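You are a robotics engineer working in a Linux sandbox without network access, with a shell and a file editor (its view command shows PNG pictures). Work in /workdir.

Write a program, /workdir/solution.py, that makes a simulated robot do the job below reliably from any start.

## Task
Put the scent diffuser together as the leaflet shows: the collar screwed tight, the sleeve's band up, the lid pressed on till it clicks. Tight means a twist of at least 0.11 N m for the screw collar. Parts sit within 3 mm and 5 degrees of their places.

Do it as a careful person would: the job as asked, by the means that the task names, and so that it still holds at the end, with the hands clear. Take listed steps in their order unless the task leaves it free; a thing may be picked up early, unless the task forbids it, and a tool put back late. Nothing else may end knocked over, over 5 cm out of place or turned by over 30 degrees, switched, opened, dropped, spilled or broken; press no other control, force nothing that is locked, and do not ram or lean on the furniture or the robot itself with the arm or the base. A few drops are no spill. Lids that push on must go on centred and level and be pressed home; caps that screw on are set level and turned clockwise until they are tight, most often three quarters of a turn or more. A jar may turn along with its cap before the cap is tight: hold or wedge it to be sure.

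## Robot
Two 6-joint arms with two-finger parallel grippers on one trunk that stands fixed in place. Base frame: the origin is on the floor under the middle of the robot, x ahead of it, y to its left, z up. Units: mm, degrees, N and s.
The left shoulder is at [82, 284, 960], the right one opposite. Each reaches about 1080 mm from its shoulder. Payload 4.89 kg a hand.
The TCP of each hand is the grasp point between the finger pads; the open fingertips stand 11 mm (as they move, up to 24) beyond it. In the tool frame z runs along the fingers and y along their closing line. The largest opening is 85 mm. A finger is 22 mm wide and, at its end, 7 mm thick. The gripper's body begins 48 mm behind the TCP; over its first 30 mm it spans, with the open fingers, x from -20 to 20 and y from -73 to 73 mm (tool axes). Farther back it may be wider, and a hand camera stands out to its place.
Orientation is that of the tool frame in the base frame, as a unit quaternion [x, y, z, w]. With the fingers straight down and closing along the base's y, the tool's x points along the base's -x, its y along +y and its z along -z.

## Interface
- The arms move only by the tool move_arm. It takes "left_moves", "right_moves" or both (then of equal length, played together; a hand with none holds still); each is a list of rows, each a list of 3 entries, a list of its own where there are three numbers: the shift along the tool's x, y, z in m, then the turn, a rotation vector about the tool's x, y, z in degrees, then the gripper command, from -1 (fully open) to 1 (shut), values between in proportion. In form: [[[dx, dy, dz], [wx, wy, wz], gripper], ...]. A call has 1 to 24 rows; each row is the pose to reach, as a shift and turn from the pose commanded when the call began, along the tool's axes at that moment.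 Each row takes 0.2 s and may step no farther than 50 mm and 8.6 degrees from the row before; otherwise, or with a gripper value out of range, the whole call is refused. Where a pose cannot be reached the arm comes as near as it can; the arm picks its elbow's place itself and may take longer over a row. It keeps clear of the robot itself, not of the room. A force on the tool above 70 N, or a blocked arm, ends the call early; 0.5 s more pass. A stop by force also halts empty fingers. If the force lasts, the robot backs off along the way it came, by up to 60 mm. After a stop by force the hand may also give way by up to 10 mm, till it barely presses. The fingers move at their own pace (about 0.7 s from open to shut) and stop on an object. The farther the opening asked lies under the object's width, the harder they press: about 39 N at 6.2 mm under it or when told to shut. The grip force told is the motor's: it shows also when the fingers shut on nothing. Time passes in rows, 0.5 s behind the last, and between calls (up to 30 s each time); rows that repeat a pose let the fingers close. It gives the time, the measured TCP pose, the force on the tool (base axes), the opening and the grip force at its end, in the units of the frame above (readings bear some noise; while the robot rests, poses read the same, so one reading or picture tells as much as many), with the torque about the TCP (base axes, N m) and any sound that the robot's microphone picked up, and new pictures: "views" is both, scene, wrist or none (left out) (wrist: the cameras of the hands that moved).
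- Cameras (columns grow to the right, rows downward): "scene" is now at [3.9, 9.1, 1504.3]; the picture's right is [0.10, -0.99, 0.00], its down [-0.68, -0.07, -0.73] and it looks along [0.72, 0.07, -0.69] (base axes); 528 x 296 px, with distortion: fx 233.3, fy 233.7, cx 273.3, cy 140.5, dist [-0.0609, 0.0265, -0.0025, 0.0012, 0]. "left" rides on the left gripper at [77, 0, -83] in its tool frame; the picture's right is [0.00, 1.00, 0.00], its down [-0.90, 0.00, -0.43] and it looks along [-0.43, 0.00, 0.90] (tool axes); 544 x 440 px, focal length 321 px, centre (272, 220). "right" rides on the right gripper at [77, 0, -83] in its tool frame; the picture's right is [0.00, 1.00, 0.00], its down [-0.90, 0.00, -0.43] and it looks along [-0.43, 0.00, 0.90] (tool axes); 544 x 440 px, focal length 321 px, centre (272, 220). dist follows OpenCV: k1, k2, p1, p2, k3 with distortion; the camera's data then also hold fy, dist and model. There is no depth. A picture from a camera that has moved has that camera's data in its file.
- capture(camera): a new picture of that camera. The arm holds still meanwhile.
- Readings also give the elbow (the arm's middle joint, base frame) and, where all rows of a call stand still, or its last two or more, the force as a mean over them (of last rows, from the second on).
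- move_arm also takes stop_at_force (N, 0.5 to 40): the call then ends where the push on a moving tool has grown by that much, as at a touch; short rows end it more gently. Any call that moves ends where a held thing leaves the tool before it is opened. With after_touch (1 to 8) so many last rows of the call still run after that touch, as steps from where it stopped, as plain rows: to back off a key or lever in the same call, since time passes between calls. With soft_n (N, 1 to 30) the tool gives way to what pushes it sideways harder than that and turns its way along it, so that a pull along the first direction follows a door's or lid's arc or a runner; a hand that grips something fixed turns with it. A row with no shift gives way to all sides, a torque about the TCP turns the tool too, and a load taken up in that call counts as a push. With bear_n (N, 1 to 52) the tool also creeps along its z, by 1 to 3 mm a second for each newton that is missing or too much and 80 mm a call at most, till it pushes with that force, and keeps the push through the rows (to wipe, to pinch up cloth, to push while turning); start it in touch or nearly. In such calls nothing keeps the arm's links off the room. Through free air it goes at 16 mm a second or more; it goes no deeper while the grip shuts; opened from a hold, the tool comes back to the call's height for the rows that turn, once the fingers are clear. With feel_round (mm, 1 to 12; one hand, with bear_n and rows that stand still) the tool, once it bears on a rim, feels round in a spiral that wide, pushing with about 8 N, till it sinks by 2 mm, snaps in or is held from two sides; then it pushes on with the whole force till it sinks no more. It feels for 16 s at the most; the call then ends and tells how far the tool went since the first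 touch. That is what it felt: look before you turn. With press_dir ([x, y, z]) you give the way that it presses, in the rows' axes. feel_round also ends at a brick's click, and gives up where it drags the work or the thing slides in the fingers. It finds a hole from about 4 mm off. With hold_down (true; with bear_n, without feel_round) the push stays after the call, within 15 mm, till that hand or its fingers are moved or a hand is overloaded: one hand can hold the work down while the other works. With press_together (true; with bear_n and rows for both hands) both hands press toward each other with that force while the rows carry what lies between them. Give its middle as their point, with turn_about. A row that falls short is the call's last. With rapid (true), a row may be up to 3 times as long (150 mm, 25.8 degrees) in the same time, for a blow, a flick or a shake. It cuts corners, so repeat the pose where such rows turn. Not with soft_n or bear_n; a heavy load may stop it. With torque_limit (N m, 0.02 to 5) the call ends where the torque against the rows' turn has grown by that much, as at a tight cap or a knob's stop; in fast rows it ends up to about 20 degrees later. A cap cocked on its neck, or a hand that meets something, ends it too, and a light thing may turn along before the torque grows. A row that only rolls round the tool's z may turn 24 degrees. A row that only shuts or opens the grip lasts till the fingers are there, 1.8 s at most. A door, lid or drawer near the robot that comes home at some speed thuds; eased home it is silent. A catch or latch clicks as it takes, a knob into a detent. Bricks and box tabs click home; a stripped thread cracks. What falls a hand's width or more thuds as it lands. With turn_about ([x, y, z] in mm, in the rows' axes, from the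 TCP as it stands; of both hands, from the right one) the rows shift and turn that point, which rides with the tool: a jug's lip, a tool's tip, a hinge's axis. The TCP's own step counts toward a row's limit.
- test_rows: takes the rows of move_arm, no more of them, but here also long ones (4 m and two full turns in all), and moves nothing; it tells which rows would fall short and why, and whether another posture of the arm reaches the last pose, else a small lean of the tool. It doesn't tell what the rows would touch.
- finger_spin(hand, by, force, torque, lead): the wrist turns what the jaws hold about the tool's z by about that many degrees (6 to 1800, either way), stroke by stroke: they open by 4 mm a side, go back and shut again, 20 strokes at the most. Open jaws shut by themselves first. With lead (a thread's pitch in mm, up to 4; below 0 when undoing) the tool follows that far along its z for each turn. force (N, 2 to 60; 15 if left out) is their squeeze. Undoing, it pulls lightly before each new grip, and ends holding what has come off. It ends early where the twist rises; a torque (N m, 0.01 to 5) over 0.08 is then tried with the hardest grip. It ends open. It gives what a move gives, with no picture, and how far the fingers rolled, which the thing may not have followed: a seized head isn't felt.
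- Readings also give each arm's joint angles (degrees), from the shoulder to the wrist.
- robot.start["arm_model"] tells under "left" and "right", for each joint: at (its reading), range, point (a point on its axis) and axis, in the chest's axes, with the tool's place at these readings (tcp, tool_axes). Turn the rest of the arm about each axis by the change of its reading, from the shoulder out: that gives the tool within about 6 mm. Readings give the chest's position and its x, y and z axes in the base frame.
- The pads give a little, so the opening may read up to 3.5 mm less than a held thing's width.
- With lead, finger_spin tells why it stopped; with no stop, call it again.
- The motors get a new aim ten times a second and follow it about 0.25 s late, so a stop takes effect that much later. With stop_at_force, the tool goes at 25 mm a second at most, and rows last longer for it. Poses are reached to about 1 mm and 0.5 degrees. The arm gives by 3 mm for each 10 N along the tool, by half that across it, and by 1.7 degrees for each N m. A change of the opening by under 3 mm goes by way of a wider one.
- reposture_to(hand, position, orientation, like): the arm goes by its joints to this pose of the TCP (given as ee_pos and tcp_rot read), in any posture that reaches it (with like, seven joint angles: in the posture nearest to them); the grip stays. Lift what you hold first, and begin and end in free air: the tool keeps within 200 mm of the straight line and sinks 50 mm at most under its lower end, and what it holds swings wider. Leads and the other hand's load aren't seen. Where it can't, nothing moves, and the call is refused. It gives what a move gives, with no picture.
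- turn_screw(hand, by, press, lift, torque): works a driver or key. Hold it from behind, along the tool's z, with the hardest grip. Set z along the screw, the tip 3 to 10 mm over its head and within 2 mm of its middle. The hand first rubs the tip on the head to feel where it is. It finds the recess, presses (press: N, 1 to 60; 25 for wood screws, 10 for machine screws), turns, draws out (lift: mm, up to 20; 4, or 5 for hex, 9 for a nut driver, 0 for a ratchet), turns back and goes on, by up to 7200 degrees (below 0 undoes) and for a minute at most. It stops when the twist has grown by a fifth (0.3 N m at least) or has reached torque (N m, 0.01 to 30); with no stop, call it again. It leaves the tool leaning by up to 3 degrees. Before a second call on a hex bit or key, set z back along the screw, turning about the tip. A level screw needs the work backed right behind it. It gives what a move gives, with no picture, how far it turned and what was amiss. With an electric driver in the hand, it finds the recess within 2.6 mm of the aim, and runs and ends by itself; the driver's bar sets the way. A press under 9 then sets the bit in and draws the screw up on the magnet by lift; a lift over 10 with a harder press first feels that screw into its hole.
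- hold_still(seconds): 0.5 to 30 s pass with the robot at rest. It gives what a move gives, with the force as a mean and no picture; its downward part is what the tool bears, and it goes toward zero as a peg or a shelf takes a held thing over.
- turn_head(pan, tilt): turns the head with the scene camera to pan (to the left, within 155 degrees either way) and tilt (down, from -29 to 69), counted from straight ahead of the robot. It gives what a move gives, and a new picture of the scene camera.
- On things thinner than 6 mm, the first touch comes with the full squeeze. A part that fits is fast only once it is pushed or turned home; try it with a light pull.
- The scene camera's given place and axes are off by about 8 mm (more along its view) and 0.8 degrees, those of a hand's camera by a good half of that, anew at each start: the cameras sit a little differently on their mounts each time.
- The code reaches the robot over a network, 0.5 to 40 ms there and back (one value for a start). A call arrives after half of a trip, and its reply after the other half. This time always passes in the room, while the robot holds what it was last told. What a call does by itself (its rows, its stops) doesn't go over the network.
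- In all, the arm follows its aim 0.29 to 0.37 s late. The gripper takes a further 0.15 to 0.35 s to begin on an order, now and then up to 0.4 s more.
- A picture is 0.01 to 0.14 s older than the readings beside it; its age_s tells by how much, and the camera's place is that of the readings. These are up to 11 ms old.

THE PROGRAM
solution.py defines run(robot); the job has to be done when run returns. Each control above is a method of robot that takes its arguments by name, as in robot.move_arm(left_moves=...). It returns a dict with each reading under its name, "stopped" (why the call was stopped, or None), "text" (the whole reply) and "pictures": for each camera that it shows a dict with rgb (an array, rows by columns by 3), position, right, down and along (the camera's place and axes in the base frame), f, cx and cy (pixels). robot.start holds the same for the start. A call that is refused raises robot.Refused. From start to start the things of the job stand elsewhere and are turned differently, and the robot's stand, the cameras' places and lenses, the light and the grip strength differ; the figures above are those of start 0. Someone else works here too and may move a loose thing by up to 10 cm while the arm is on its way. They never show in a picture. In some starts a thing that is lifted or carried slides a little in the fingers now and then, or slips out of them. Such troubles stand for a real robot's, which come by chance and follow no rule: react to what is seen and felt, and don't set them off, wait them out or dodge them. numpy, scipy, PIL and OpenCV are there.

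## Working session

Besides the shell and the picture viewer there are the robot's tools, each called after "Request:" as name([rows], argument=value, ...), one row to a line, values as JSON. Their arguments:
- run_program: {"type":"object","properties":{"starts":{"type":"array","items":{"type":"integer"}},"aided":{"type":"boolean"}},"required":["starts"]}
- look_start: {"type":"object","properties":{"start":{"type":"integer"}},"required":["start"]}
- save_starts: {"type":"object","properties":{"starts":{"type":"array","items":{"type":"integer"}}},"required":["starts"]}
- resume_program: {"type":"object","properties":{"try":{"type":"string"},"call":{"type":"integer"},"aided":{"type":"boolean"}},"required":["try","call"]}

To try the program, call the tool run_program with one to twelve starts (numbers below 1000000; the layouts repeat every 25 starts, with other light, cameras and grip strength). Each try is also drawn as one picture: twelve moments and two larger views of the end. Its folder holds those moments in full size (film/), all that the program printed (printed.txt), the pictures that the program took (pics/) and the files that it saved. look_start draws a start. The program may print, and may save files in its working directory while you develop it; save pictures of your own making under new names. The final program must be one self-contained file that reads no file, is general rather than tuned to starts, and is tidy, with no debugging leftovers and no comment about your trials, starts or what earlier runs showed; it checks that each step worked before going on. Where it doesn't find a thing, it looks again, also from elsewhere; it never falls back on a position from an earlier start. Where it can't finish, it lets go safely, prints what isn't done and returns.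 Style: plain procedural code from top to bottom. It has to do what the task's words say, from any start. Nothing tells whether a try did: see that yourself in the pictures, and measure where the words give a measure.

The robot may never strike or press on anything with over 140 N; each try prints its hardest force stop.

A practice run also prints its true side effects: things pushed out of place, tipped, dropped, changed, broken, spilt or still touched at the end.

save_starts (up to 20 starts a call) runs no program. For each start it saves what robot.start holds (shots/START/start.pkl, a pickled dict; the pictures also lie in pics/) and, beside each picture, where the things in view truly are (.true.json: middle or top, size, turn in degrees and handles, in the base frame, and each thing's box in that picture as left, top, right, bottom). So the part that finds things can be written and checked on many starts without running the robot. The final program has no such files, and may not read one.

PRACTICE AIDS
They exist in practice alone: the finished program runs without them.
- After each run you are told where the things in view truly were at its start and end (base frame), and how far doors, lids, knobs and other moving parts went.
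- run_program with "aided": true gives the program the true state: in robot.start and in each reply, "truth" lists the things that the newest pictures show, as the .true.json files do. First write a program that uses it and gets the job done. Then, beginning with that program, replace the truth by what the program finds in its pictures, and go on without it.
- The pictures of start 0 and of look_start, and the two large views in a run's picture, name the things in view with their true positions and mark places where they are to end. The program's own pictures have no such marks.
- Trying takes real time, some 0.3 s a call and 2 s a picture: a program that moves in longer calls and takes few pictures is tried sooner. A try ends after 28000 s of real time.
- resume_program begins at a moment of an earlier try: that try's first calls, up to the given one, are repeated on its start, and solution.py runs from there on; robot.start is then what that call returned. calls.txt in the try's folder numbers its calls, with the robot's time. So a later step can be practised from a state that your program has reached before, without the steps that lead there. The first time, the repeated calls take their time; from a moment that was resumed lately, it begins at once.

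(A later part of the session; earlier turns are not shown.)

View /tmp/o.png

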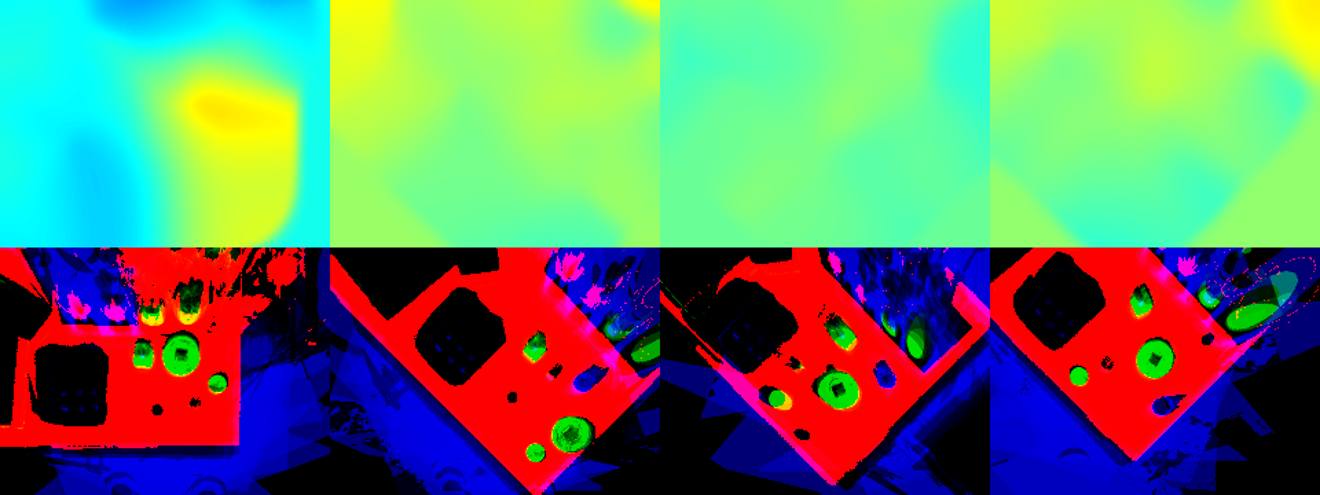

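```bash
cd /workdir && ls && wc -l src/*.py && cat src/a_shapes.py && cat src/b_vision.py
```

```text
dev
pics
runs
shots
solution.py
src
start0
  205 src/a_shapes.py
  220 src/b_vision.py
  238 src/c_find.py
  223 src/d_move.py
  138 src/e_look.py
  529 src/f_job.py
  110 src/z_harness.py
 1663 total
"""Puts the scent diffuser together: flask, nozzle, collar, sleeve and lid, in that order.

Lengths are in mm and angles in degrees. A pose is a 4 x 4 matrix in the base frame. A part's own
frame lies in the middle of its foot, with z along its axis. `job` holds all that is known so far.
"""
from itertools import combinations, product
from types import SimpleNamespace

import cv2
import numpy as np
from scipy.optimize import least_squares
from scipy.spatial.transform import Rotation

SIDE = {'left': 1, 'right': -1}
OTHER = {'left': 'right', 'right': 'left'}
UP = np.array([0.0, 0.0, 1.0])
SHOULDER = {'left': np.array([60, 286]), 'right': np.array([60, -286])}  # seen from above

# Each thing as pieces: form, half width, bottom, top, colour. A piece without a colour is a hollow.
SHAPES = {
    'base': [('round', 51.7, 0, 37.5, 'wood'), ('round', 29.2, 29.5, 38, None), ('square', 16.7, 10, 30, None)],
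    'block': [('square', 24.8, 0, 50, 'wood'), ('round', 3, 5, 51, None)],
    'flask': [('round', 8.9, 51, 66, 'red'), ('square', 15.7, 44, 51, 'red'), ('square', 15.7, 25, 44, 'white'),
              ('square', 15.7, 0, 25, 'glass'), ('round', 4.4, 5, 67, None)],
    'nozzle': [('round', 1.85, 0, 43, 'white'), ('round', 8.5, 43, 45, 'white'), ('round', 5.9, 45, 70, 'white')],
    'collar': [('round', 13.7, 0, 15, 'brass'), ('round', 6.1, 0, 16, None), ('round', 9.5, -1, 12, None)],
    'sleeve': [('round', 28, 0, 78.5, 'white'), ('round', 28, 78.5, 86.2, 'teal'), ('round', 28, 86.2, 95, 'white'),
               ('round', 24.8, -1, 96, None)],
    'lid': [('round', 24.6, 0, 7, 'wood'), ('round', 27.6, 7, 19, 'wood'), ('round', 7, 19, 29, 'wood')],
}
# The rims that show as edges in a picture: form, half width, height.
RIMS = {
    'base': [('round', 51.9, 1), ('round', 51.5, 37.3), ('round', 29, 36.8), ('round', 29.2, 29.9),
             ('square', 16.6, 29.4), ('square', 16.7, 10.5)],
    'block': [('square', 24.8, 0.7), ('square', 24.9, 50)],
    'flask': [('square', 15.6, 0.8), ('square', 15.9, 51), ('round', 8.9, 51.5), ('round', 8.9, 66),
              ('round', 4.6, 66)],
    'nozzle': [('round', 1.8, 0.5), ('round', 8.5, 43.2), ('round', 8.4, 45.2), ('round', 6, 45.2),
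               ('round', 4.7, 70), ('round', 1, 70.2)],
    'collar': [('round', 13.9, 0.6), ('round', 9.5, 0), ('round', 13.6, 15), ('round', 6.1, 15)],
    'sleeve': [('round', 27.8, 0), ('round', 25, 0), ('round', 28, 78.5), ('round', 28, 86.2), ('round', 28, 95),
               ('round', 24.8, 94.8)],
    'lid': [('round', 24.6, 0), ('round', 27.7, 6.8), ('round', 27.6, 18.7), ('round', 11.9, 21.3), ('round', 7, 29),
            ('round', 2.7, 29.4)],
}
BODY = {'flask': 51, 'collar': 15, 'sleeve': 95}  # the length of those bodies that look much alike either way round
LABEL = 12.6, 25, 46.4  # half width, bottom and top of the label on each face of the flask

ORDER = ['flask', 'nozzle', 'collar', 'sleeve', 'lid']
WIDTH = {'flask': 32, 'nozzle': 12, 'collar': 27.5, 'sleeve': 55.7, 'lid': 55}  # where the fingers hold it
FINGER_FLOOR = {'flask': 31, 'nozzle': 48, 'collar': 2.5, 'sleeve': 52, 'lid': 9}  # the fingers stay above this
SEAT = {'flask': 10, 'nozzle': 33, 'collar': 73, 'sleeve': 30, 'lid': 119}  # its foot over the base's, when set on
HOME = {**SEAT, 'collar': 67, 'lid': 118}  # the same, when screwed or pressed home
MOUTH = {'flask': 20, 'nozzle': 43, 'collar': 18, 'sleeve': 8, 'lid': 6}  # how far over its seat the fit begins
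RISE = {'flask': 24, 'nozzle': 24, 'collar': 24, 'sleeve': 52, 'lid': 24}  # room under it while it is carried


class Setback(Exception):
    """A step did not work out and has to be begun again."""


# ---------------------------------------------------------------- geometry

def pose_of(position=(0, 0, 0), rotation=np.eye(3)):
    pose = np.eye(4)
    pose[:3, :3], pose[:3, 3] = rotation, position
    return pose


def turn(axes, *angles):
    return Rotation.from_euler(axes, angles if len(angles) > 1 else angles[0], degrees=True).as_matrix()


def nudge(step):
    """The pose that is three shifts and a rotation vector away from the origin."""
    return pose_of(step[:3], Rotation.from_rotvec(step[3:], degrees=True).as_matrix())


def step_of(pose):
    return np.r_[pose[:3, 3], Rotation.from_matrix(pose[:3, :3]).as_rotvec(degrees=True)]


def shifted(poses, shift):
    poses = np.array(poses)
    poses[..., :3, 3] += shift
    return poses


def outward(pose, points):
    return np.asarray(points) @ pose[:3, :3].T + pose[:3, 3]


def inward(pose, points):
    return (np.asarray(points) - pose[:3, 3]) @ pose[:3, :3]


def unit(vectors):
    return vectors / (np.linalg.norm(vectors, axis=-1, keepdims=True) + 1e-9)


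def lean(pose):
    return np.degrees(np.arccos(np.clip(pose[2, 2], -1, 1)))


def lies(pose):
    return 8 < lean(pose) < 172


def bearing(vector):
    return np.degrees(np.arctan2(vector[1], vector[0]))


def wrapped(angle, period=360):
    return (angle + period / 2) % period - period / 2


def scene(job, **assumed):
    """The poses of all things whose places are known or assumed. Mounted parts go along with the base."""
    things = {**job.things, **assumed}
    mounted = {name: things['base'] @ place for name, place in job.mounted.items() if 'base' in things}
    return {**mounted, **things}


def without(things, *names):
    return {name: pose for name, pose in things.items() if name not in names}


def seat_of(job, name, heights=SEAT):
    return shifted(job.things['base'], UP * heights[name])


def height_of(name):
    return max(top for _, _, _, top, colour in SHAPES[name] if colour)


def middle_of(name, pose):
    return outward(pose, UP * height_of(name) / 2)


def spun(name, pose, angle):
    """The pose turned about the vertical through the thing's middle."""
    pivot = pose_of(middle_of(name, pose))
    return pivot @ pose_of(rotation=turn('z', angle)) @ np.linalg.inv(pivot) @ pose


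def flipped(name, pose):
    """The pose with the two ends of the thing's body swapped."""
    return pose @ pose_of(UP * BODY[name], turn('x', 180))


def distance_to(name, pose, points):
    """How far the points lie outside a thing; below zero inside it."""
    x, y, z = np.moveaxis(inward(pose, points), -1, 0)
    radial = {'round': np.hypot(x, y), 'square': np.maximum(abs(x), abs(y))}
    distance = np.inf
    for form, half, bottom, top, colour in SHAPES[name]:
        piece = np.maximum(radial[form] - half, np.maximum(bottom - z, z - top))
        distance = np.minimum(distance, piece) if colour else np.maximum(distance, -piece)
    return distance


def segment(start, end, spacing=2.5):
    count = max(2, int(np.linalg.norm(np.subtract(end, start)) / spacing))
    points = np.linspace(start, end, count + 2)[1:-1]
    return np.hstack([points, np.tile(unit(np.subtract(end, start)), (count, 1))])


def polygon(corners):
    return [segment(corners[k - 1], corners[k]) for k in range(len(corners))]


def outline(name, eye):
    """Points on a thing's edges, each with its tangent, for an eye in the thing's own frame."""
    square = np.array([[1, 1], [-1, 1], [-1, -1], [1, -1]])
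    lines = []
    for form, half, z in RIMS[name]:
        if form == 'round':
            a = np.linspace(0, 2 * np.pi, int(8 + 2.5 * half), endpoint=False)
            lines.append(np.c_[half * np.cos(a), half * np.sin(a), z + 0 * a, -np.sin(a), np.cos(a), 0 * a])
        else:
            lines += polygon(np.c_[half * square, [z] * 4])
    for form, half, bottom, top, colour in SHAPES[name]:
        graze = np.arccos(min(1, half / (np.hypot(eye[0], eye[1]) + 1e-9)))
        sides = np.radians(bearing(eye)) + np.array([graze, -graze])
        corners = half * (np.c_[np.cos(sides), np.sin(sides)] if form == 'round' else square)
        if colour and top - bottom > 3:
            lines += [segment([*corner, bottom], [*corner, top]) for corner in corners]
    if name == 'flask':
        half, bottom, top = LABEL
        label = np.array([[16, -half, bottom], [16, half, bottom], [16, half, top], [16, -half, top]])
        lines += [line for quarter in range(4) for line in polygon(label @ turn('z', 90 * quarter))]
    return np.vstack(lines)


def fingertip(gap):
    """How far the fingertips stand beyond the TCP at this opening."""
    return np.sqrt(57 ** 2 - (gap / 2 - 4.5) ** 2) - 32


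def pad_outline(gap):
    """Points on those edges of the fingers' pads that a hand's camera sees, each with its tangent."""
    x, inner, outer, tip, root = 9.6, gap / 2 - 0.3, gap / 2 + 8.1, fingertip(gap) - 1.3, fingertip(gap) - 36.3
    corners = np.array([(-x, inner, root), (-x, inner, tip), (x, inner, tip), (x, outer, tip), (x, outer, root),
                        (x, inner, root)])
    return np.vstack([segment(*corners[k:k + 2] * [1, side, 1], 1.5) for k, side in product(range(5), (1, -1))])


# ---------------------------------------------------------------- pictures

CAMERA = pose_of([77, 0, -83.3], turn('zy', 90, -25.45))  # where a hand's camera is meant to sit in the tool frame


def make_view(reply, hand):
    """A hand camera's picture with all that is needed to measure in it."""
    picture = reply['pictures'][hand]
    rgb = picture['rgb'].astype(np.float32)
    tone = cv2.GaussianBlur(rgb, (0, 0), 0.6) / (cv2.GaussianBlur(rgb.mean(2), (0, 0), 8)[..., None] + 15)
    dx, dy = (cv2.Sobel(tone, cv2.CV_32F, a, 1 - a, scale=1 / 8) for a in (1, 0))
    slopes = np.dstack([(dx * dx).mean(2), 2 * (dx * dy).mean(2), (dy * dy).mean(2)])
    return SimpleNamespace(hand=hand, f=picture['f'], centre=np.array([picture['cx'], picture['cy']]),
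                           rgb=picture['rgb'], tone=tone, slopes=cv2.GaussianBlur(slopes, (0, 0), 0.8),
                           tool=tool_pose(reply, hand), gap=reply[hand + '_finger_gap'], load=None)


def tool_pose(reply, hand):
    return pose_of(reply[hand + '_ee_pos'], Rotation.from_quat(reply[hand + '_tcp_rot']).as_matrix())


def camera_of(job, view):
    return view.tool @ CAMERA @ job.mount[view.hand]


def project(job, view, points):
    seen = inward(camera_of(job, view), points)
    return seen[..., :2] / np.maximum(seen[..., 2:], 1) * view.f + view.centre


def rays(view, camera, pixels):
    return unit(np.insert((pixels - view.centre) / view.f, 2, 1, axis=-1) @ camera[:3, :3].T)


def sample(image, pixels):
    """The image's values between its pixels; zero outside it."""
    shape = pixels.shape[:-1] + image.shape[2:]
    if not pixels.size:
        return np.zeros(shape)
    where = pixels.reshape(len(pixels), -1, 2).astype(np.float32)
    return cv2.remap(image, where, None, cv2.INTER_LINEAR).reshape(shape)


def clear_of_fingers(job, view, with_load=True):
    """One where the picture shows the room and zero where it shows the gripper or its load."""
    half, tip = view.gap / 2, fingertip(view.gap)
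    pad = [(11, half, tip), (11, half + 7, tip), (11, half, tip - 38), (11, half + 14, tip - 38)]
    link = [(12, half, tip - 38), (12, half + 16, tip - 34), (16, 14, -85), (16, 73, -85), (16, half + 33, -52)]
    hulls = [np.vstack([np.multiply(piece, (1, side, 1)), np.multiply(piece, (-1, side, 1))])
             for piece, side in product((pad, link), (1, -1))]
    mask = np.ones(view.rgb.shape[:2], np.float32)
    for corners in hulls + ([view.load] if with_load and view.load is not None else []):
        pixels = project(job, view, outward(view.tool, corners))
        cv2.fillConvexPoly(mask, cv2.convexHull(pixels.astype(np.int32)), 0)
    return cv2.erode(mask, np.ones((5, 5)), borderValue=0)


# ---------------------------------------------------------------- fitting shapes to edges

def edge_normals(job, view, points, tangents):
    along = project(job, view, points + tangents) - project(job, view, points)
    return unit(along[:, ::-1] * [-1, 1])


def visible_edges(job, view, name, pose):
    """The edge points of a thing that this view shows, and the edges' normals in the picture."""
    eye = camera_of(job, view)[:3, 3]
    edges = outline(name, inward(pose, eye))
    points, tangents = outward(pose, edges[:, :3]), edges[:, 3:] @ pose[:3, :3].T
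    shown = sample(clear_of_fingers(job, view, name != job.held), project(job, view, points)) > 0.99
    sight = points[:, None] + unit(eye - points)[:, None] * np.arange(2, 130, 1.6)[:, None]
    for other, where in scene(job, **{name: pose}).items():
        if np.linalg.norm((where - pose)[:3, 3]) < 200:
            shown[shown] = distance_to(other, where, sight[shown]).min(1, initial=1) > -0.4
    return points[shown], edge_normals(job, view, points[shown], tangents[shown])


def edge_strength(job, view, points, normals):
    """From zero to one: how clear an edge the picture has at these points, across these normals."""
    slopes = sample(view.slopes, project(job, view, points))
    nx, ny = normals.T
    across = slopes[..., 0] * nx * nx + slopes[..., 1] * nx * ny + slopes[..., 2] * ny * ny
    contrast = np.maximum(2 * across - slopes[..., 0] - slopes[..., 2], 0)
    return contrast / (contrast + 0.03 ** 2)


def edge_offsets(job, view, points, normals, reach):
    """How far along its normal the picture's edge lies from each point, and how much that counts."""
    steps = np.arange(-reach - 1, reach + 1.01, 0.5)
    profile = sample(view.tone, project(job, view, points)[:, None] + normals[:, None] * steps[:, None])
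    slope = np.sqrt(((profile[:, 2:] - profile[:, :-2]) ** 2).mean(2))
    before, here, after = slope[:, :-2], slope[:, 1:-1], slope[:, 2:]
    peaks = here * (here > before) * (here >= after) * np.exp(-(steps[2:-2] / reach) ** 2)
    best = np.arange(len(points)), peaks.argmax(1)
    between = 0.25 * (before - after)[best] / np.minimum((before + after - 2 * here)[best], -1e-6)
    weight = (peaks[best] > 0) * here[best] ** 2 / (here[best] ** 2 + 0.06 ** 2)
    return steps[2:-2][best[1]] + np.clip(between, -0.5, 0.5), weight


def edge_equations(job, view, name, pose, pivot, reach):
    """Weighted linear equations for a nudge of the thing about the pivot and of the camera on its mount."""
    points, normals = visible_edges(job, view, name, pose)
    offsets, weight = edge_offsets(job, view, points, normals, reach)
    camera = camera_of(job, view)
    seen = inward(camera, points)
    pull = view.f / seen[:, 2:] * np.c_[normals, -(normals * seen[:, :2]).sum(1) / seen[:, 2]]
    pull_there = pull @ camera[:3, :3].T @ pivot[:3, :3]
    rows = np.c_[pull_there, np.radians(np.cross(inward(pivot, points), pull_there)),
                 -pull, -np.radians(np.cross(seen, pull)), offsets]
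    return rows * np.sqrt(weight / (1 + (3 * offsets / reach) ** 2))[:, None]


def refine(job, views, name, pose, freedom, axes=np.eye(3)):
    """Draws a pose onto the pictures' edges; freedom tells how far it may shift and turn about the axes."""
    total, stiffness = np.zeros(6), np.diag(np.maximum(freedom, 1e-3) ** -2.0)
    for reach in (3, 2.5, 2, 1.5, 1.5):
        pivot = pose_of(middle_of(name, pose), axes)
        rows = np.vstack([edge_equations(job, view, name, pose, pivot, reach) for view in views])
        step = np.linalg.solve(rows[:, :6].T @ rows[:, :6] + stiffness, rows[:, :6].T @ rows[:, 12] - stiffness @ total)
        total += step
        pose = pivot @ nudge(step) @ np.linalg.inv(pivot) @ pose
    return pose


def best_nudge(job, views, name, pose, choices, axes=np.eye(3)):
    """Tries all combinations of the choices for the six ways to move and gives the pose that fits best."""
    steps = np.array(list(product(*choices)), float)
    turns = Rotation.from_rotvec(steps[:, 3:], degrees=True).as_matrix()
    pivot = pose_of(middle_of(name, pose), axes)
    score = np.zeros(len(steps))
    for view in views:
        points, normals = visible_edges(job, view, name, pose)
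        moved = inward(pivot, points) @ turns.transpose(0, 2, 1) + steps[:, None, :3]
        score += edge_strength(job, view, outward(pivot, moved), normals).sum(1)
    return pivot @ nudge(steps[score.argmax()]) @ np.linalg.inv(pivot) @ pose


def support(job, views, name, pose):
    """The share of a thing's edges that the pictures bear out."""
    found = np.concatenate([edge_strength(job, view, *visible_edges(job, view, name, pose)) for view in views])
    return found.sum() / (len(found) + 10)


# ---------------------------------------------------------------- calibrating the hands' cameras

def feature_pairs(views):
    """Spots that two pictures have in common, for every pair of pictures."""
    sift = cv2.SIFT_create(contrastThreshold=0.01, enable_precise_upscale=True)
    spots = [sift.detectAndCompute(cv2.cvtColor(view.rgb, cv2.COLOR_RGB2GRAY), None) for view in views]
    pairs = []
    for (a, (keys_a, marks_a)), (b, (keys_b, marks_b)) in combinations(zip(views, spots), 2):
        if min(len(keys_a), len(keys_b)) < 5 or np.linalg.norm(((a.tool - b.tool) @ CAMERA)[:3, 3]) < 30:
            continue
        at_a, at_b = cv2.KeyPoint_convert(keys_a), cv2.KeyPoint_convert(keys_b)
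        possible = abs(ray_miss(np.eye(4), a, b, at_a[:, None], at_b[None])) < 9
        nearest = cv2.BFMatcher().knnMatch(marks_a, marks_b, k=2, mask=possible.astype(np.uint8), compactResult=True)
        both = np.array([(at_a[two[0].queryIdx], at_b[two[0].trainIdx]) for two in nearest if len(two) == 2
                         and two[0].distance < min(0.65 * two[1].distance, 250) and keys_a[two[0].queryIdx].size < 8])
        if len(both) >= 3:
            pairs.append((a, b, *both[np.linalg.norm(both[:, 0] - both[:, 1], axis=1) > 4].transpose(1, 0, 2)))
    return pairs


def ray_miss(mount, a, b, pixels_a, pixels_b):
    """By how many pixels the rays to a spot in two views miss each other."""
    first, second = a.tool @ CAMERA @ mount, b.tool @ CAMERA @ mount
    baseline = unit((second - first)[:3, 3])
    ray_a, ray_b = rays(a, first, pixels_a), rays(b, second, pixels_b)
    across_a, across_b = np.cross(baseline, ray_a), np.cross(baseline, ray_b)
    return a.f * (across_a * ray_b).sum(-1) / np.sqrt((across_a ** 2).sum(-1) + (across_b ** 2).sum(-1))


def calibrate(job, hand, views):
    """Finds how a hand's camera really sits, from its view of the fingers and the spots common to its pictures."""
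    pairs, pads = feature_pairs(views), pad_outline(views[0].gap)
    blend = {key: np.mean([vars(view)[key] for view in views], 0) for key in ('tone', 'slopes')}
    fingers = SimpleNamespace(**{**vars(views[0]), **blend, 'tool': np.eye(4)})
    job.mount[hand], points = np.eye(4), pads[:, :3]
    normals = edge_normals(job, fingers, points, pads[:, 3:])
    shifts = np.array(list(product(range(-12, 13), range(-12, 13), range(-20, 21))))
    likeness = edge_strength(job, fingers, points - (shifts @ CAMERA[:3, :3].T)[:, None], normals).mean(1)
    spread, step = np.array([4, 4, 6, 0.4, 0.4, 0.4]), np.r_[shifts[likeness.argmax()], 0, 0, 0]

    def misses(step, scale):
        job.mount[hand] = nudge(step)
        pad_misses = ((project(job, fingers, points) - found) * normals).sum(1) * np.sqrt(weight)
        raw = np.concatenate([ray_miss(job.mount[hand], *pair) for pair in pairs] + 3 * [pad_misses])
        return np.r_[np.arctan(raw / scale) * scale / 0.6, step / spread]

    job.mount[hand] = nudge(step)
    for scale in (3, 1.5, 0.7):
        offsets, weight = edge_offsets(job, fingers, points, normals, max(scale, 2))
        found = project(job, fingers, points) + normals * offsets[:, None]
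        fit = least_squares(misses, step, x_scale=spread, args=(scale,))
        step, job.mount[hand] = fit.x, nudge(fit.x)
    job.mount_weight[hand] = fit.jac.T @ fit.jac / 4 + np.diag(spread ** -2.0)


def calibrate_on_parts(job, hand, views):
    """Fits a camera's mount and the places of the standing things to its pictures, all together."""
    things = job.things
    size = 6 * len(things) + 6
    drift = np.zeros(size)
    prior = np.diag(np.tile([0.01, 0.01, 0.01, 1e6, 1e6, 0.01], len(things) + 1))
    prior[-6:, -6:] = job.mount_weight[hand]
    for reach in (5, 4, 3, 2, 1.5, 1.5):
        normal, target = prior.copy(), -prior @ drift
        pivots = [pose_of(middle_of(name, pose)) for name, pose in things.items()]
        for (k, name), view in product(enumerate(things), views):
            rows = edge_equations(job, view, name, things[name], pivots[k], reach)
            columns = np.r_[6 * k:6 * k + 6, size - 6:size]
            normal[np.ix_(columns, columns)] += rows[:, :12].T @ rows[:, :12]
            target[columns] += rows[:, :12].T @ rows[:, 12]
        steps = np.linalg.solve(normal, target)
        drift += steps
        for name, pivot, step in zip(things, pivots, steps.reshape(-1, 6)):
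            things[name] = pivot @ nudge(step) @ np.linalg.inv(pivot) @ things[name]
        job.mount[hand] = job.mount[hand] @ nudge(steps[-6:])
```

```bash
cd /workdir && cat src/c_find.py && cat dev/t_search.py
```

```text
# ---------------------------------------------------------------- finding things

# Colours as ranges of log(red / green), log(green / blue), their difference and log(brightness),
# each counted from the table's own.
COLOURS = {
    'table': [(-0.045, 0.045), (-0.06, 0.06), (-1, 1), (-1.0, 0.5)],
    'wood': [(0.055, 0.24), (0.02, 0.38), (-0.16, 0.07), (-1.3, 0.5)],
    'red': [(0.0, 1.5), (-0.3, 0.6), (0.08, 1.5), (-3, -0.25)],
    'brass': [(-0.15, 0.3), (0.15, 1.5), (-1.5, -0.19), (-1.6, 1.5)],
    'white': [(-0.24, -0.03), (-0.3, -0.035), (-0.12, 0.15), (-1.0, 1.5)],
}
# The leans at which each thing can rest on the table.
LEANS = {'base': [0], 'block': [0], 'flask': [0, 90], 'nozzle': [0, 96], 'collar': [0, 180, 90],
         'sleeve': [0, 180, 90], 'lid': [0, 180, 155, 90]}
NOZZLE_IN_BLOCK = 7  # height of the nozzle's foot over the table
SURE = 0.56  # the share of its edges that must show for a thing to count as seen
WORKPLACE = np.array([780, 0])  # the middle of the ground that both hands reach from above
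CELL, CELLS, LEVELS = 4, 240, 40  # the grid around it in which things are sought
GRID = WORKPLACE + CELL * (np.dstack(np.meshgrid(range(CELLS), range(CELLS))) - CELLS // 2)


def tints(view):
    logs = np.log(cv2.GaussianBlur(view.rgb.astype(np.float32), (0, 0), 1) + 8)
    red, blue = logs[..., 0] - logs[..., 1], logs[..., 1] - logs[..., 2]
    return np.dstack([red, blue, red - blue, logs.mean(2)])


def grid_to_picture(job, view, height):
    """The homography that takes the cells of the grid, at this height, into the picture."""
    lens = np.array([[view.f, 0, view.centre[0]], [0, view.f, view.centre[1]], [0, 0, 1]])
    matrix = lens @ np.linalg.inv(camera_of(job, view))[:3]
    return np.c_[matrix[:, :2] * CELL, matrix @ [*GRID[0, 0], height, 1]]


def from_above(job, view, image, height):
    """An image laid onto the grid as if all that it shows lay at this height."""
    plane = grid_to_picture(job, view, height)
    ahead = plane[2, 0] * np.arange(CELLS) + plane[2, 1] * np.arange(CELLS)[:, None] + plane[2, 2] > 1
    laid = cv2.warpPerspective(image, plane, (CELLS, CELLS), flags=cv2.INTER_LINEAR | cv2.WARP_INVERSE_MAP)
    return ahead[..., None] * np.atleast_3d(laid)


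def table_tint(job, views):
    """The table's colour for each cell of the grid: the commonest warm colour, followed as the light changes."""
    laid = np.array([from_above(job, view, tints(view) * clear_of_fingers(job, view)[..., None], job.table)
                     for view in views])
    cells = laid[(laid[..., 0] + laid[..., 1] > 0.15) & (laid[..., 3] > 3.6)]
    counts, reds, blues = np.histogram2d(cells[:, 0], cells[:, 1], 60, [(-0.15, 0.45), (-0.1, 0.5)])
    i, j = np.unravel_index(cv2.GaussianBlur(counts, (0, 0), 2).argmax(), counts.shape)
    tint = np.median(cells[np.hypot(cells[:, 0] - reds[i], cells[:, 1] - blues[j]) < 0.05], 0)
    for _ in range(8):
        alike = (abs(laid - tint) < [0.03, 0.04, 0.04, 0.35]).all(3, keepdims=True).astype(np.float32)
        total, count = (cv2.GaussianBlur(image.sum(0), (0, 0), 50 / CELL) for image in (laid * alike, alike))
        tint = (total + 0.01 * tint) / (count[..., None] + 0.01)
    return tint


def colour_mask(job, view, colour):
    low, high = np.transpose(COLOURS[colour])
    tint = tints(view) - cv2.warpPerspective(job.tint[view.hand], grid_to_picture(job, view, job.table),
                                             view.rgb.shape[1::-1], borderMode=cv2.BORDER_REPLICATE)
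    return ((tint > low) & (tint < high)).all(2).astype(np.float32)


def table_height(job, views):
    """The height at which the grain of the table lies alike in all views."""
    grains = []
    for view in views:
        grain = cv2.GaussianBlur(view.tone.mean(2), (0, 0), 1.2) - cv2.GaussianBlur(view.tone.mean(2), (0, 0), 4)
        bare = cv2.erode(colour_mask(job, view, 'table') * clear_of_fingers(job, view), np.ones((3, 3)))
        grains.append(np.clip(grain, -0.02, 0.02) * bare)
    heights, likeness = job.table + np.arange(-130, 130, 2), []
    for height in heights:
        laid = np.array([from_above(job, view, grain, height) for view, grain in zip(views, grains)])
        likeness.append((laid.sum(0) ** 2).sum() / ((laid ** 2).sum() + 1e-9))
    if max(likeness) < 1.9:
        raise Setback('the pictures of the table do not agree')
    return heights[np.argmax(likeness)]


def colour_votes(job, views, colour, levels):
    """For each cell of the grid: how many views show it in this colour, and how many show it at all."""
    votes = np.zeros((levels, CELLS, CELLS, 2), np.float32)
    for view in views:
        clear = clear_of_fingers(job, view)
        image = np.dstack([colour_mask(job, view, colour) * clear, clear])
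        for level in range(levels):
            votes[level] += from_above(job, view, image, job.table + level * CELL)
    return votes[..., 0], votes[..., 1]


def bare_table(job, views):
    shown, seen = (votes[0] for votes in colour_votes(job, views, 'table', 1))
    return (shown > 0.9) & (shown > 0.3 * seen)


def map_table(job, views):
    """Notes for each cell how far it lies from anything that is neither bare table nor a known thing."""
    bare = bare_table(job, views)
    points = np.dstack([GRID, np.full((CELLS, CELLS), job.table + 3)])
    for name, pose in job.things.items():
        bare |= distance_to(name, pose, points) < 22
    bare = cv2.morphologyEx(bare.astype(np.uint8), cv2.MORPH_CLOSE, np.ones((5, 5)))
    job.room = CELL * cv2.distanceTransform(bare, cv2.DIST_L2, 5)


def room_at(job, points):
    i, j = np.moveaxis(np.clip((points[..., :2] - GRID[0, 0]) / CELL + 0.5, 0, CELLS - 1).astype(int), -1, 0)
    return job.room[j, i]


def resting(name, tilt, heading):
    """The pose in which a thing rests at this lean with its middle over the origin."""
    pose = pose_of(rotation=turn('yz', tilt, heading))
    lowest = outward(pose, outline(name, UP)[:, :3])[:, 2].min() if tilt else -NOZZLE_IN_BLOCK * (name == 'nozzle')
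    return shifted(pose, [*-middle_of(name, pose)[:2], -lowest])


def stencil(name, tilt):
    """Points within the pieces that have a thing's main colour, and points in a shell around the thing.

    Upright glass mirrors the table; it shows its colour only when it lies."""
    points = np.random.default_rng(0).uniform([-64, -64, -12], [64, 64, 108], (200000, 3))
    x, y, z = points.T
    inside, gap = False, np.inf
    for form, half, bottom, top, colour in SHAPES[name]:
        if colour and half > 3:
            beyond = np.maximum(np.hypot(x, y) - half, np.maximum(bottom - z, z - top))
            inside |= (beyond < -1) & (colour == SHAPES[name][0][4] or colour == 'glass' and tilt > 0)
            gap = np.minimum(gap, beyond - 0.2 * half * (form == 'square'))
    return points[inside][:100], points[(gap > 5) & (gap < 11)][:180]


def colour_share(job, views, name):
    """For each cell of the grid: from zero to one, how well the views agree that it has a thing's main colour."""
    shown, seen = colour_votes(job, views, SHAPES[name][0][4], LEVELS)
    return (shown / (seen + 0.3)) ** 3


def vacancy(job, views, name):
    """For each cell of the grid: from zero to one, whether a thing could have its middle there."""
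    ground = (bare_table(job, views) | (job.room > 0)).astype(np.float32)
    vacant = np.minimum(2 * cv2.GaussianBlur(ground, (0, 0), 45 / CELL), 1)
    for other, pose in job.things.items():
        if {name, other} != {'block', 'nozzle'}:
            reach = 55 if other == 'base' else 22
            vacant *= np.linalg.norm(GRID - middle_of(other, pose)[:2], axis=2) > reach
    return vacant * (np.linalg.norm(abs(GRID) - SHOULDER['left'], axis=2) < 1000)


def resting_poses(job, views, name, tilt):
    """Poses of a thing at rest on the table at this lean that fit the colours in the views, each with a score."""
    share = np.pad(colour_share(job, views, name), [(0, 0), (20, 20), (20, 20)])
    poses = [resting(name, tilt, heading) for heading in (range(0, 360, 20) if tilt % 180 else [0])]
    points, spots, scores = stencil(name, tilt), GRID.reshape(-1, 2), []
    for pose in poses:
        cells = [np.rint(outward(pose, group) / CELL).astype(int) + [20, 20, 0] for group in points]
        inside, around = (np.mean([share[k, j:j + CELLS, i:i + CELLS] for i, j, k in group if k >= 0], 0)
                          for group in cells)
        scores.append((inside - around).ravel())
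    scores = np.array(scores) * vacancy(job, views, name).ravel()
    found = []
    for _ in range(3):
        peak = scores.max(0)
        near = np.linalg.norm(spots - spots[peak.argmax()], axis=1) < (48 if tilt % 180 else 36)
        for pose, layer in zip(poses, scores * near):
            if layer.max() > max(0.1, peak.max() / 2):
                found.append((layer.max(), shifted(pose, [*spots[layer.argmax()], job.table])))
        scores[:, near] = -1
    return found


def scanned_poses(job, views, name):
    """The upright poses on the table that fit the edges in the views best, whatever the colours, scored zero."""
    shifts, tiles = np.arange(-32, 32, 2), np.s_[8::16, 8::16]
    poses = [shifted(resting(name, 0, 0), [*spot, job.table])
             for spot in GRID[tiles][vacancy(job, views, name)[tiles] > 0.3]]
    poses = [best_nudge(job, views, name, pose, [shifts, shifts, [0], [0], [0], [0]]) for pose in poses]
    return [(0, pose) for pose in sorted(poses, key=lambda pose: -rated(job, views, name, pose, 0).share)[:3]]


def fit_nearby(job, views, name, pose, play):
    """The pose within this play of a thing at rest that fits the pictures best."""
    shifts = np.arange(-play, play + 0.1, 1.5)
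    lying = lies(pose)
    square = any(form == 'square' for form, *_ in SHAPES[name])
    angles = (-8, 0, 8) if lying else range(-45, 45, 9) if square and play > 6 else [0]
    tried = [best_nudge(job, views, name, spun(name, pose, angle), [shifts, shifts, [0], [0], [0], [0]])
             for angle in angles]
    pose = max(tried, key=lambda one: support(job, views, name, one))
    return refine(job, views, name, pose, [5, 5, 0 if name == 'base' else 2, 3 * lying, 3 * lying, 10])


def rated(job, views, name, pose, score):
    """A pose with its colour score, the share of its edges that show and its merit from both.

    The share is cut where the pose lies within another thing or has failed a close look before."""
    points = outward(pose, outline(name, UP)[:, :3])
    clashes = sum((distance_to(other, where, points) < -4).mean() > 0.1
                  for other, where in without(job.things, name).items())
    doubts = sum(other == name and np.linalg.norm((where - pose)[:3, 3]) < 12 and where[:3, 2] @ pose[:3, 2] > 0.9
                 for other, where in job.doubted)
    share = support(job, views, name, pose) - clashes - 0.07 * doubts
    return SimpleNamespace(pose=pose, score=score, share=share, merit=share + score / 3 + 0.02 * (lean(pose) < 5))


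def special_poses(job, name):
    """Where a thing may be other than on the table: in its block, or on its seat."""
    poses = []
    if name == 'nozzle' and 'block' in job.things:
        poses.append(shifted(job.things['block'], UP * NOZZLE_IN_BLOCK))
    if name == ORDER[min(len(job.mounted), 4)] and 'base' in job.things:
        poses.append(seat_of(job, name))
    return [(0.3, pose) for pose in poses]


def search(job, views, name):
    """Where a thing is according to these views, or None. Unlikely poses are tried only while it is in doubt."""
    fits = []

    def consider(candidates):
        fits.extend(rated(job, views, name, fit_nearby(job, views, name, pose, 9), score) for score, pose in candidates)

    def in_doubt():
        return all(fit.share < SURE + 0.1 for fit in fits)

    consider(resting_poses(job, views, name, 0) + special_poses(job, name))
    if name != 'nozzle' and in_doubt():
        consider(scanned_poses(job, views, name))
    for tilt in LEANS[name][1:]:
        if tilt == 180 or in_doubt():
            consider(resting_poses(job, views, name, tilt))
    for fit in sorted(fits, key=lambda fit: -fit.merit)[:3 * (name in BODY)]:
        fits.append(rated(job, views, name, fit_nearby(job, views, name, flipped(name, fit.pose), 3), fit.score))
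    fits = [fit for fit in fits if fit.share > (SURE - 0.04 if fit.score else SURE + 0.04)]
    return max(fits, key=lambda fit: fit.merit).pose if fits else None
__name__='x';exec(open('dev/t_fingers.py').read())
def bearings(run):
    R=load_run(run);V,first=surveys(R);T={}
    for c in R.calls[:first+25]: T={**truth_of(c[2]),**T}
    job=SimpleNamespace(mount={},mount_weight={},tint={},table=754,room=np.zeros((CELLS,CELLS)),things={},mounted={},doubted=[],held=None)
    for h in SIDE: calibrate(job,h,V[h]);job.tint[h]=table_tint(job,V[h]);job.table=table_height(job,V[h])
    return job,V['left']+V['right'],T
if sys.argv[0].endswith('t_search.py'):
  for run in list(runs(sys.argv[2].split(',')) if len(sys.argv)>2 else runs())[int(sys.argv[1])::2]:
    job,V,T=bearings(run);t0=time.time();take_stock(job,V);map_table(job,V)
    print(run[4:],'%.0f %.0fs area %.0f'%(job.table,time.time()-t0,(job.room>0).sum()*.16),' '.join('%s %s'%(n[:2],'MISSING' if n not in job.things else '%.0f%s %.2f'%(np.linalg.norm(middle_of(n,job.things[n])-middle_of(n,T.get(n,job.things[n]))),'' if lean(job.things[n])<3 else ' LEAN',support(job,V,n,job.things[n]))) for n in SEARCH_ORDER),flush=True)
```

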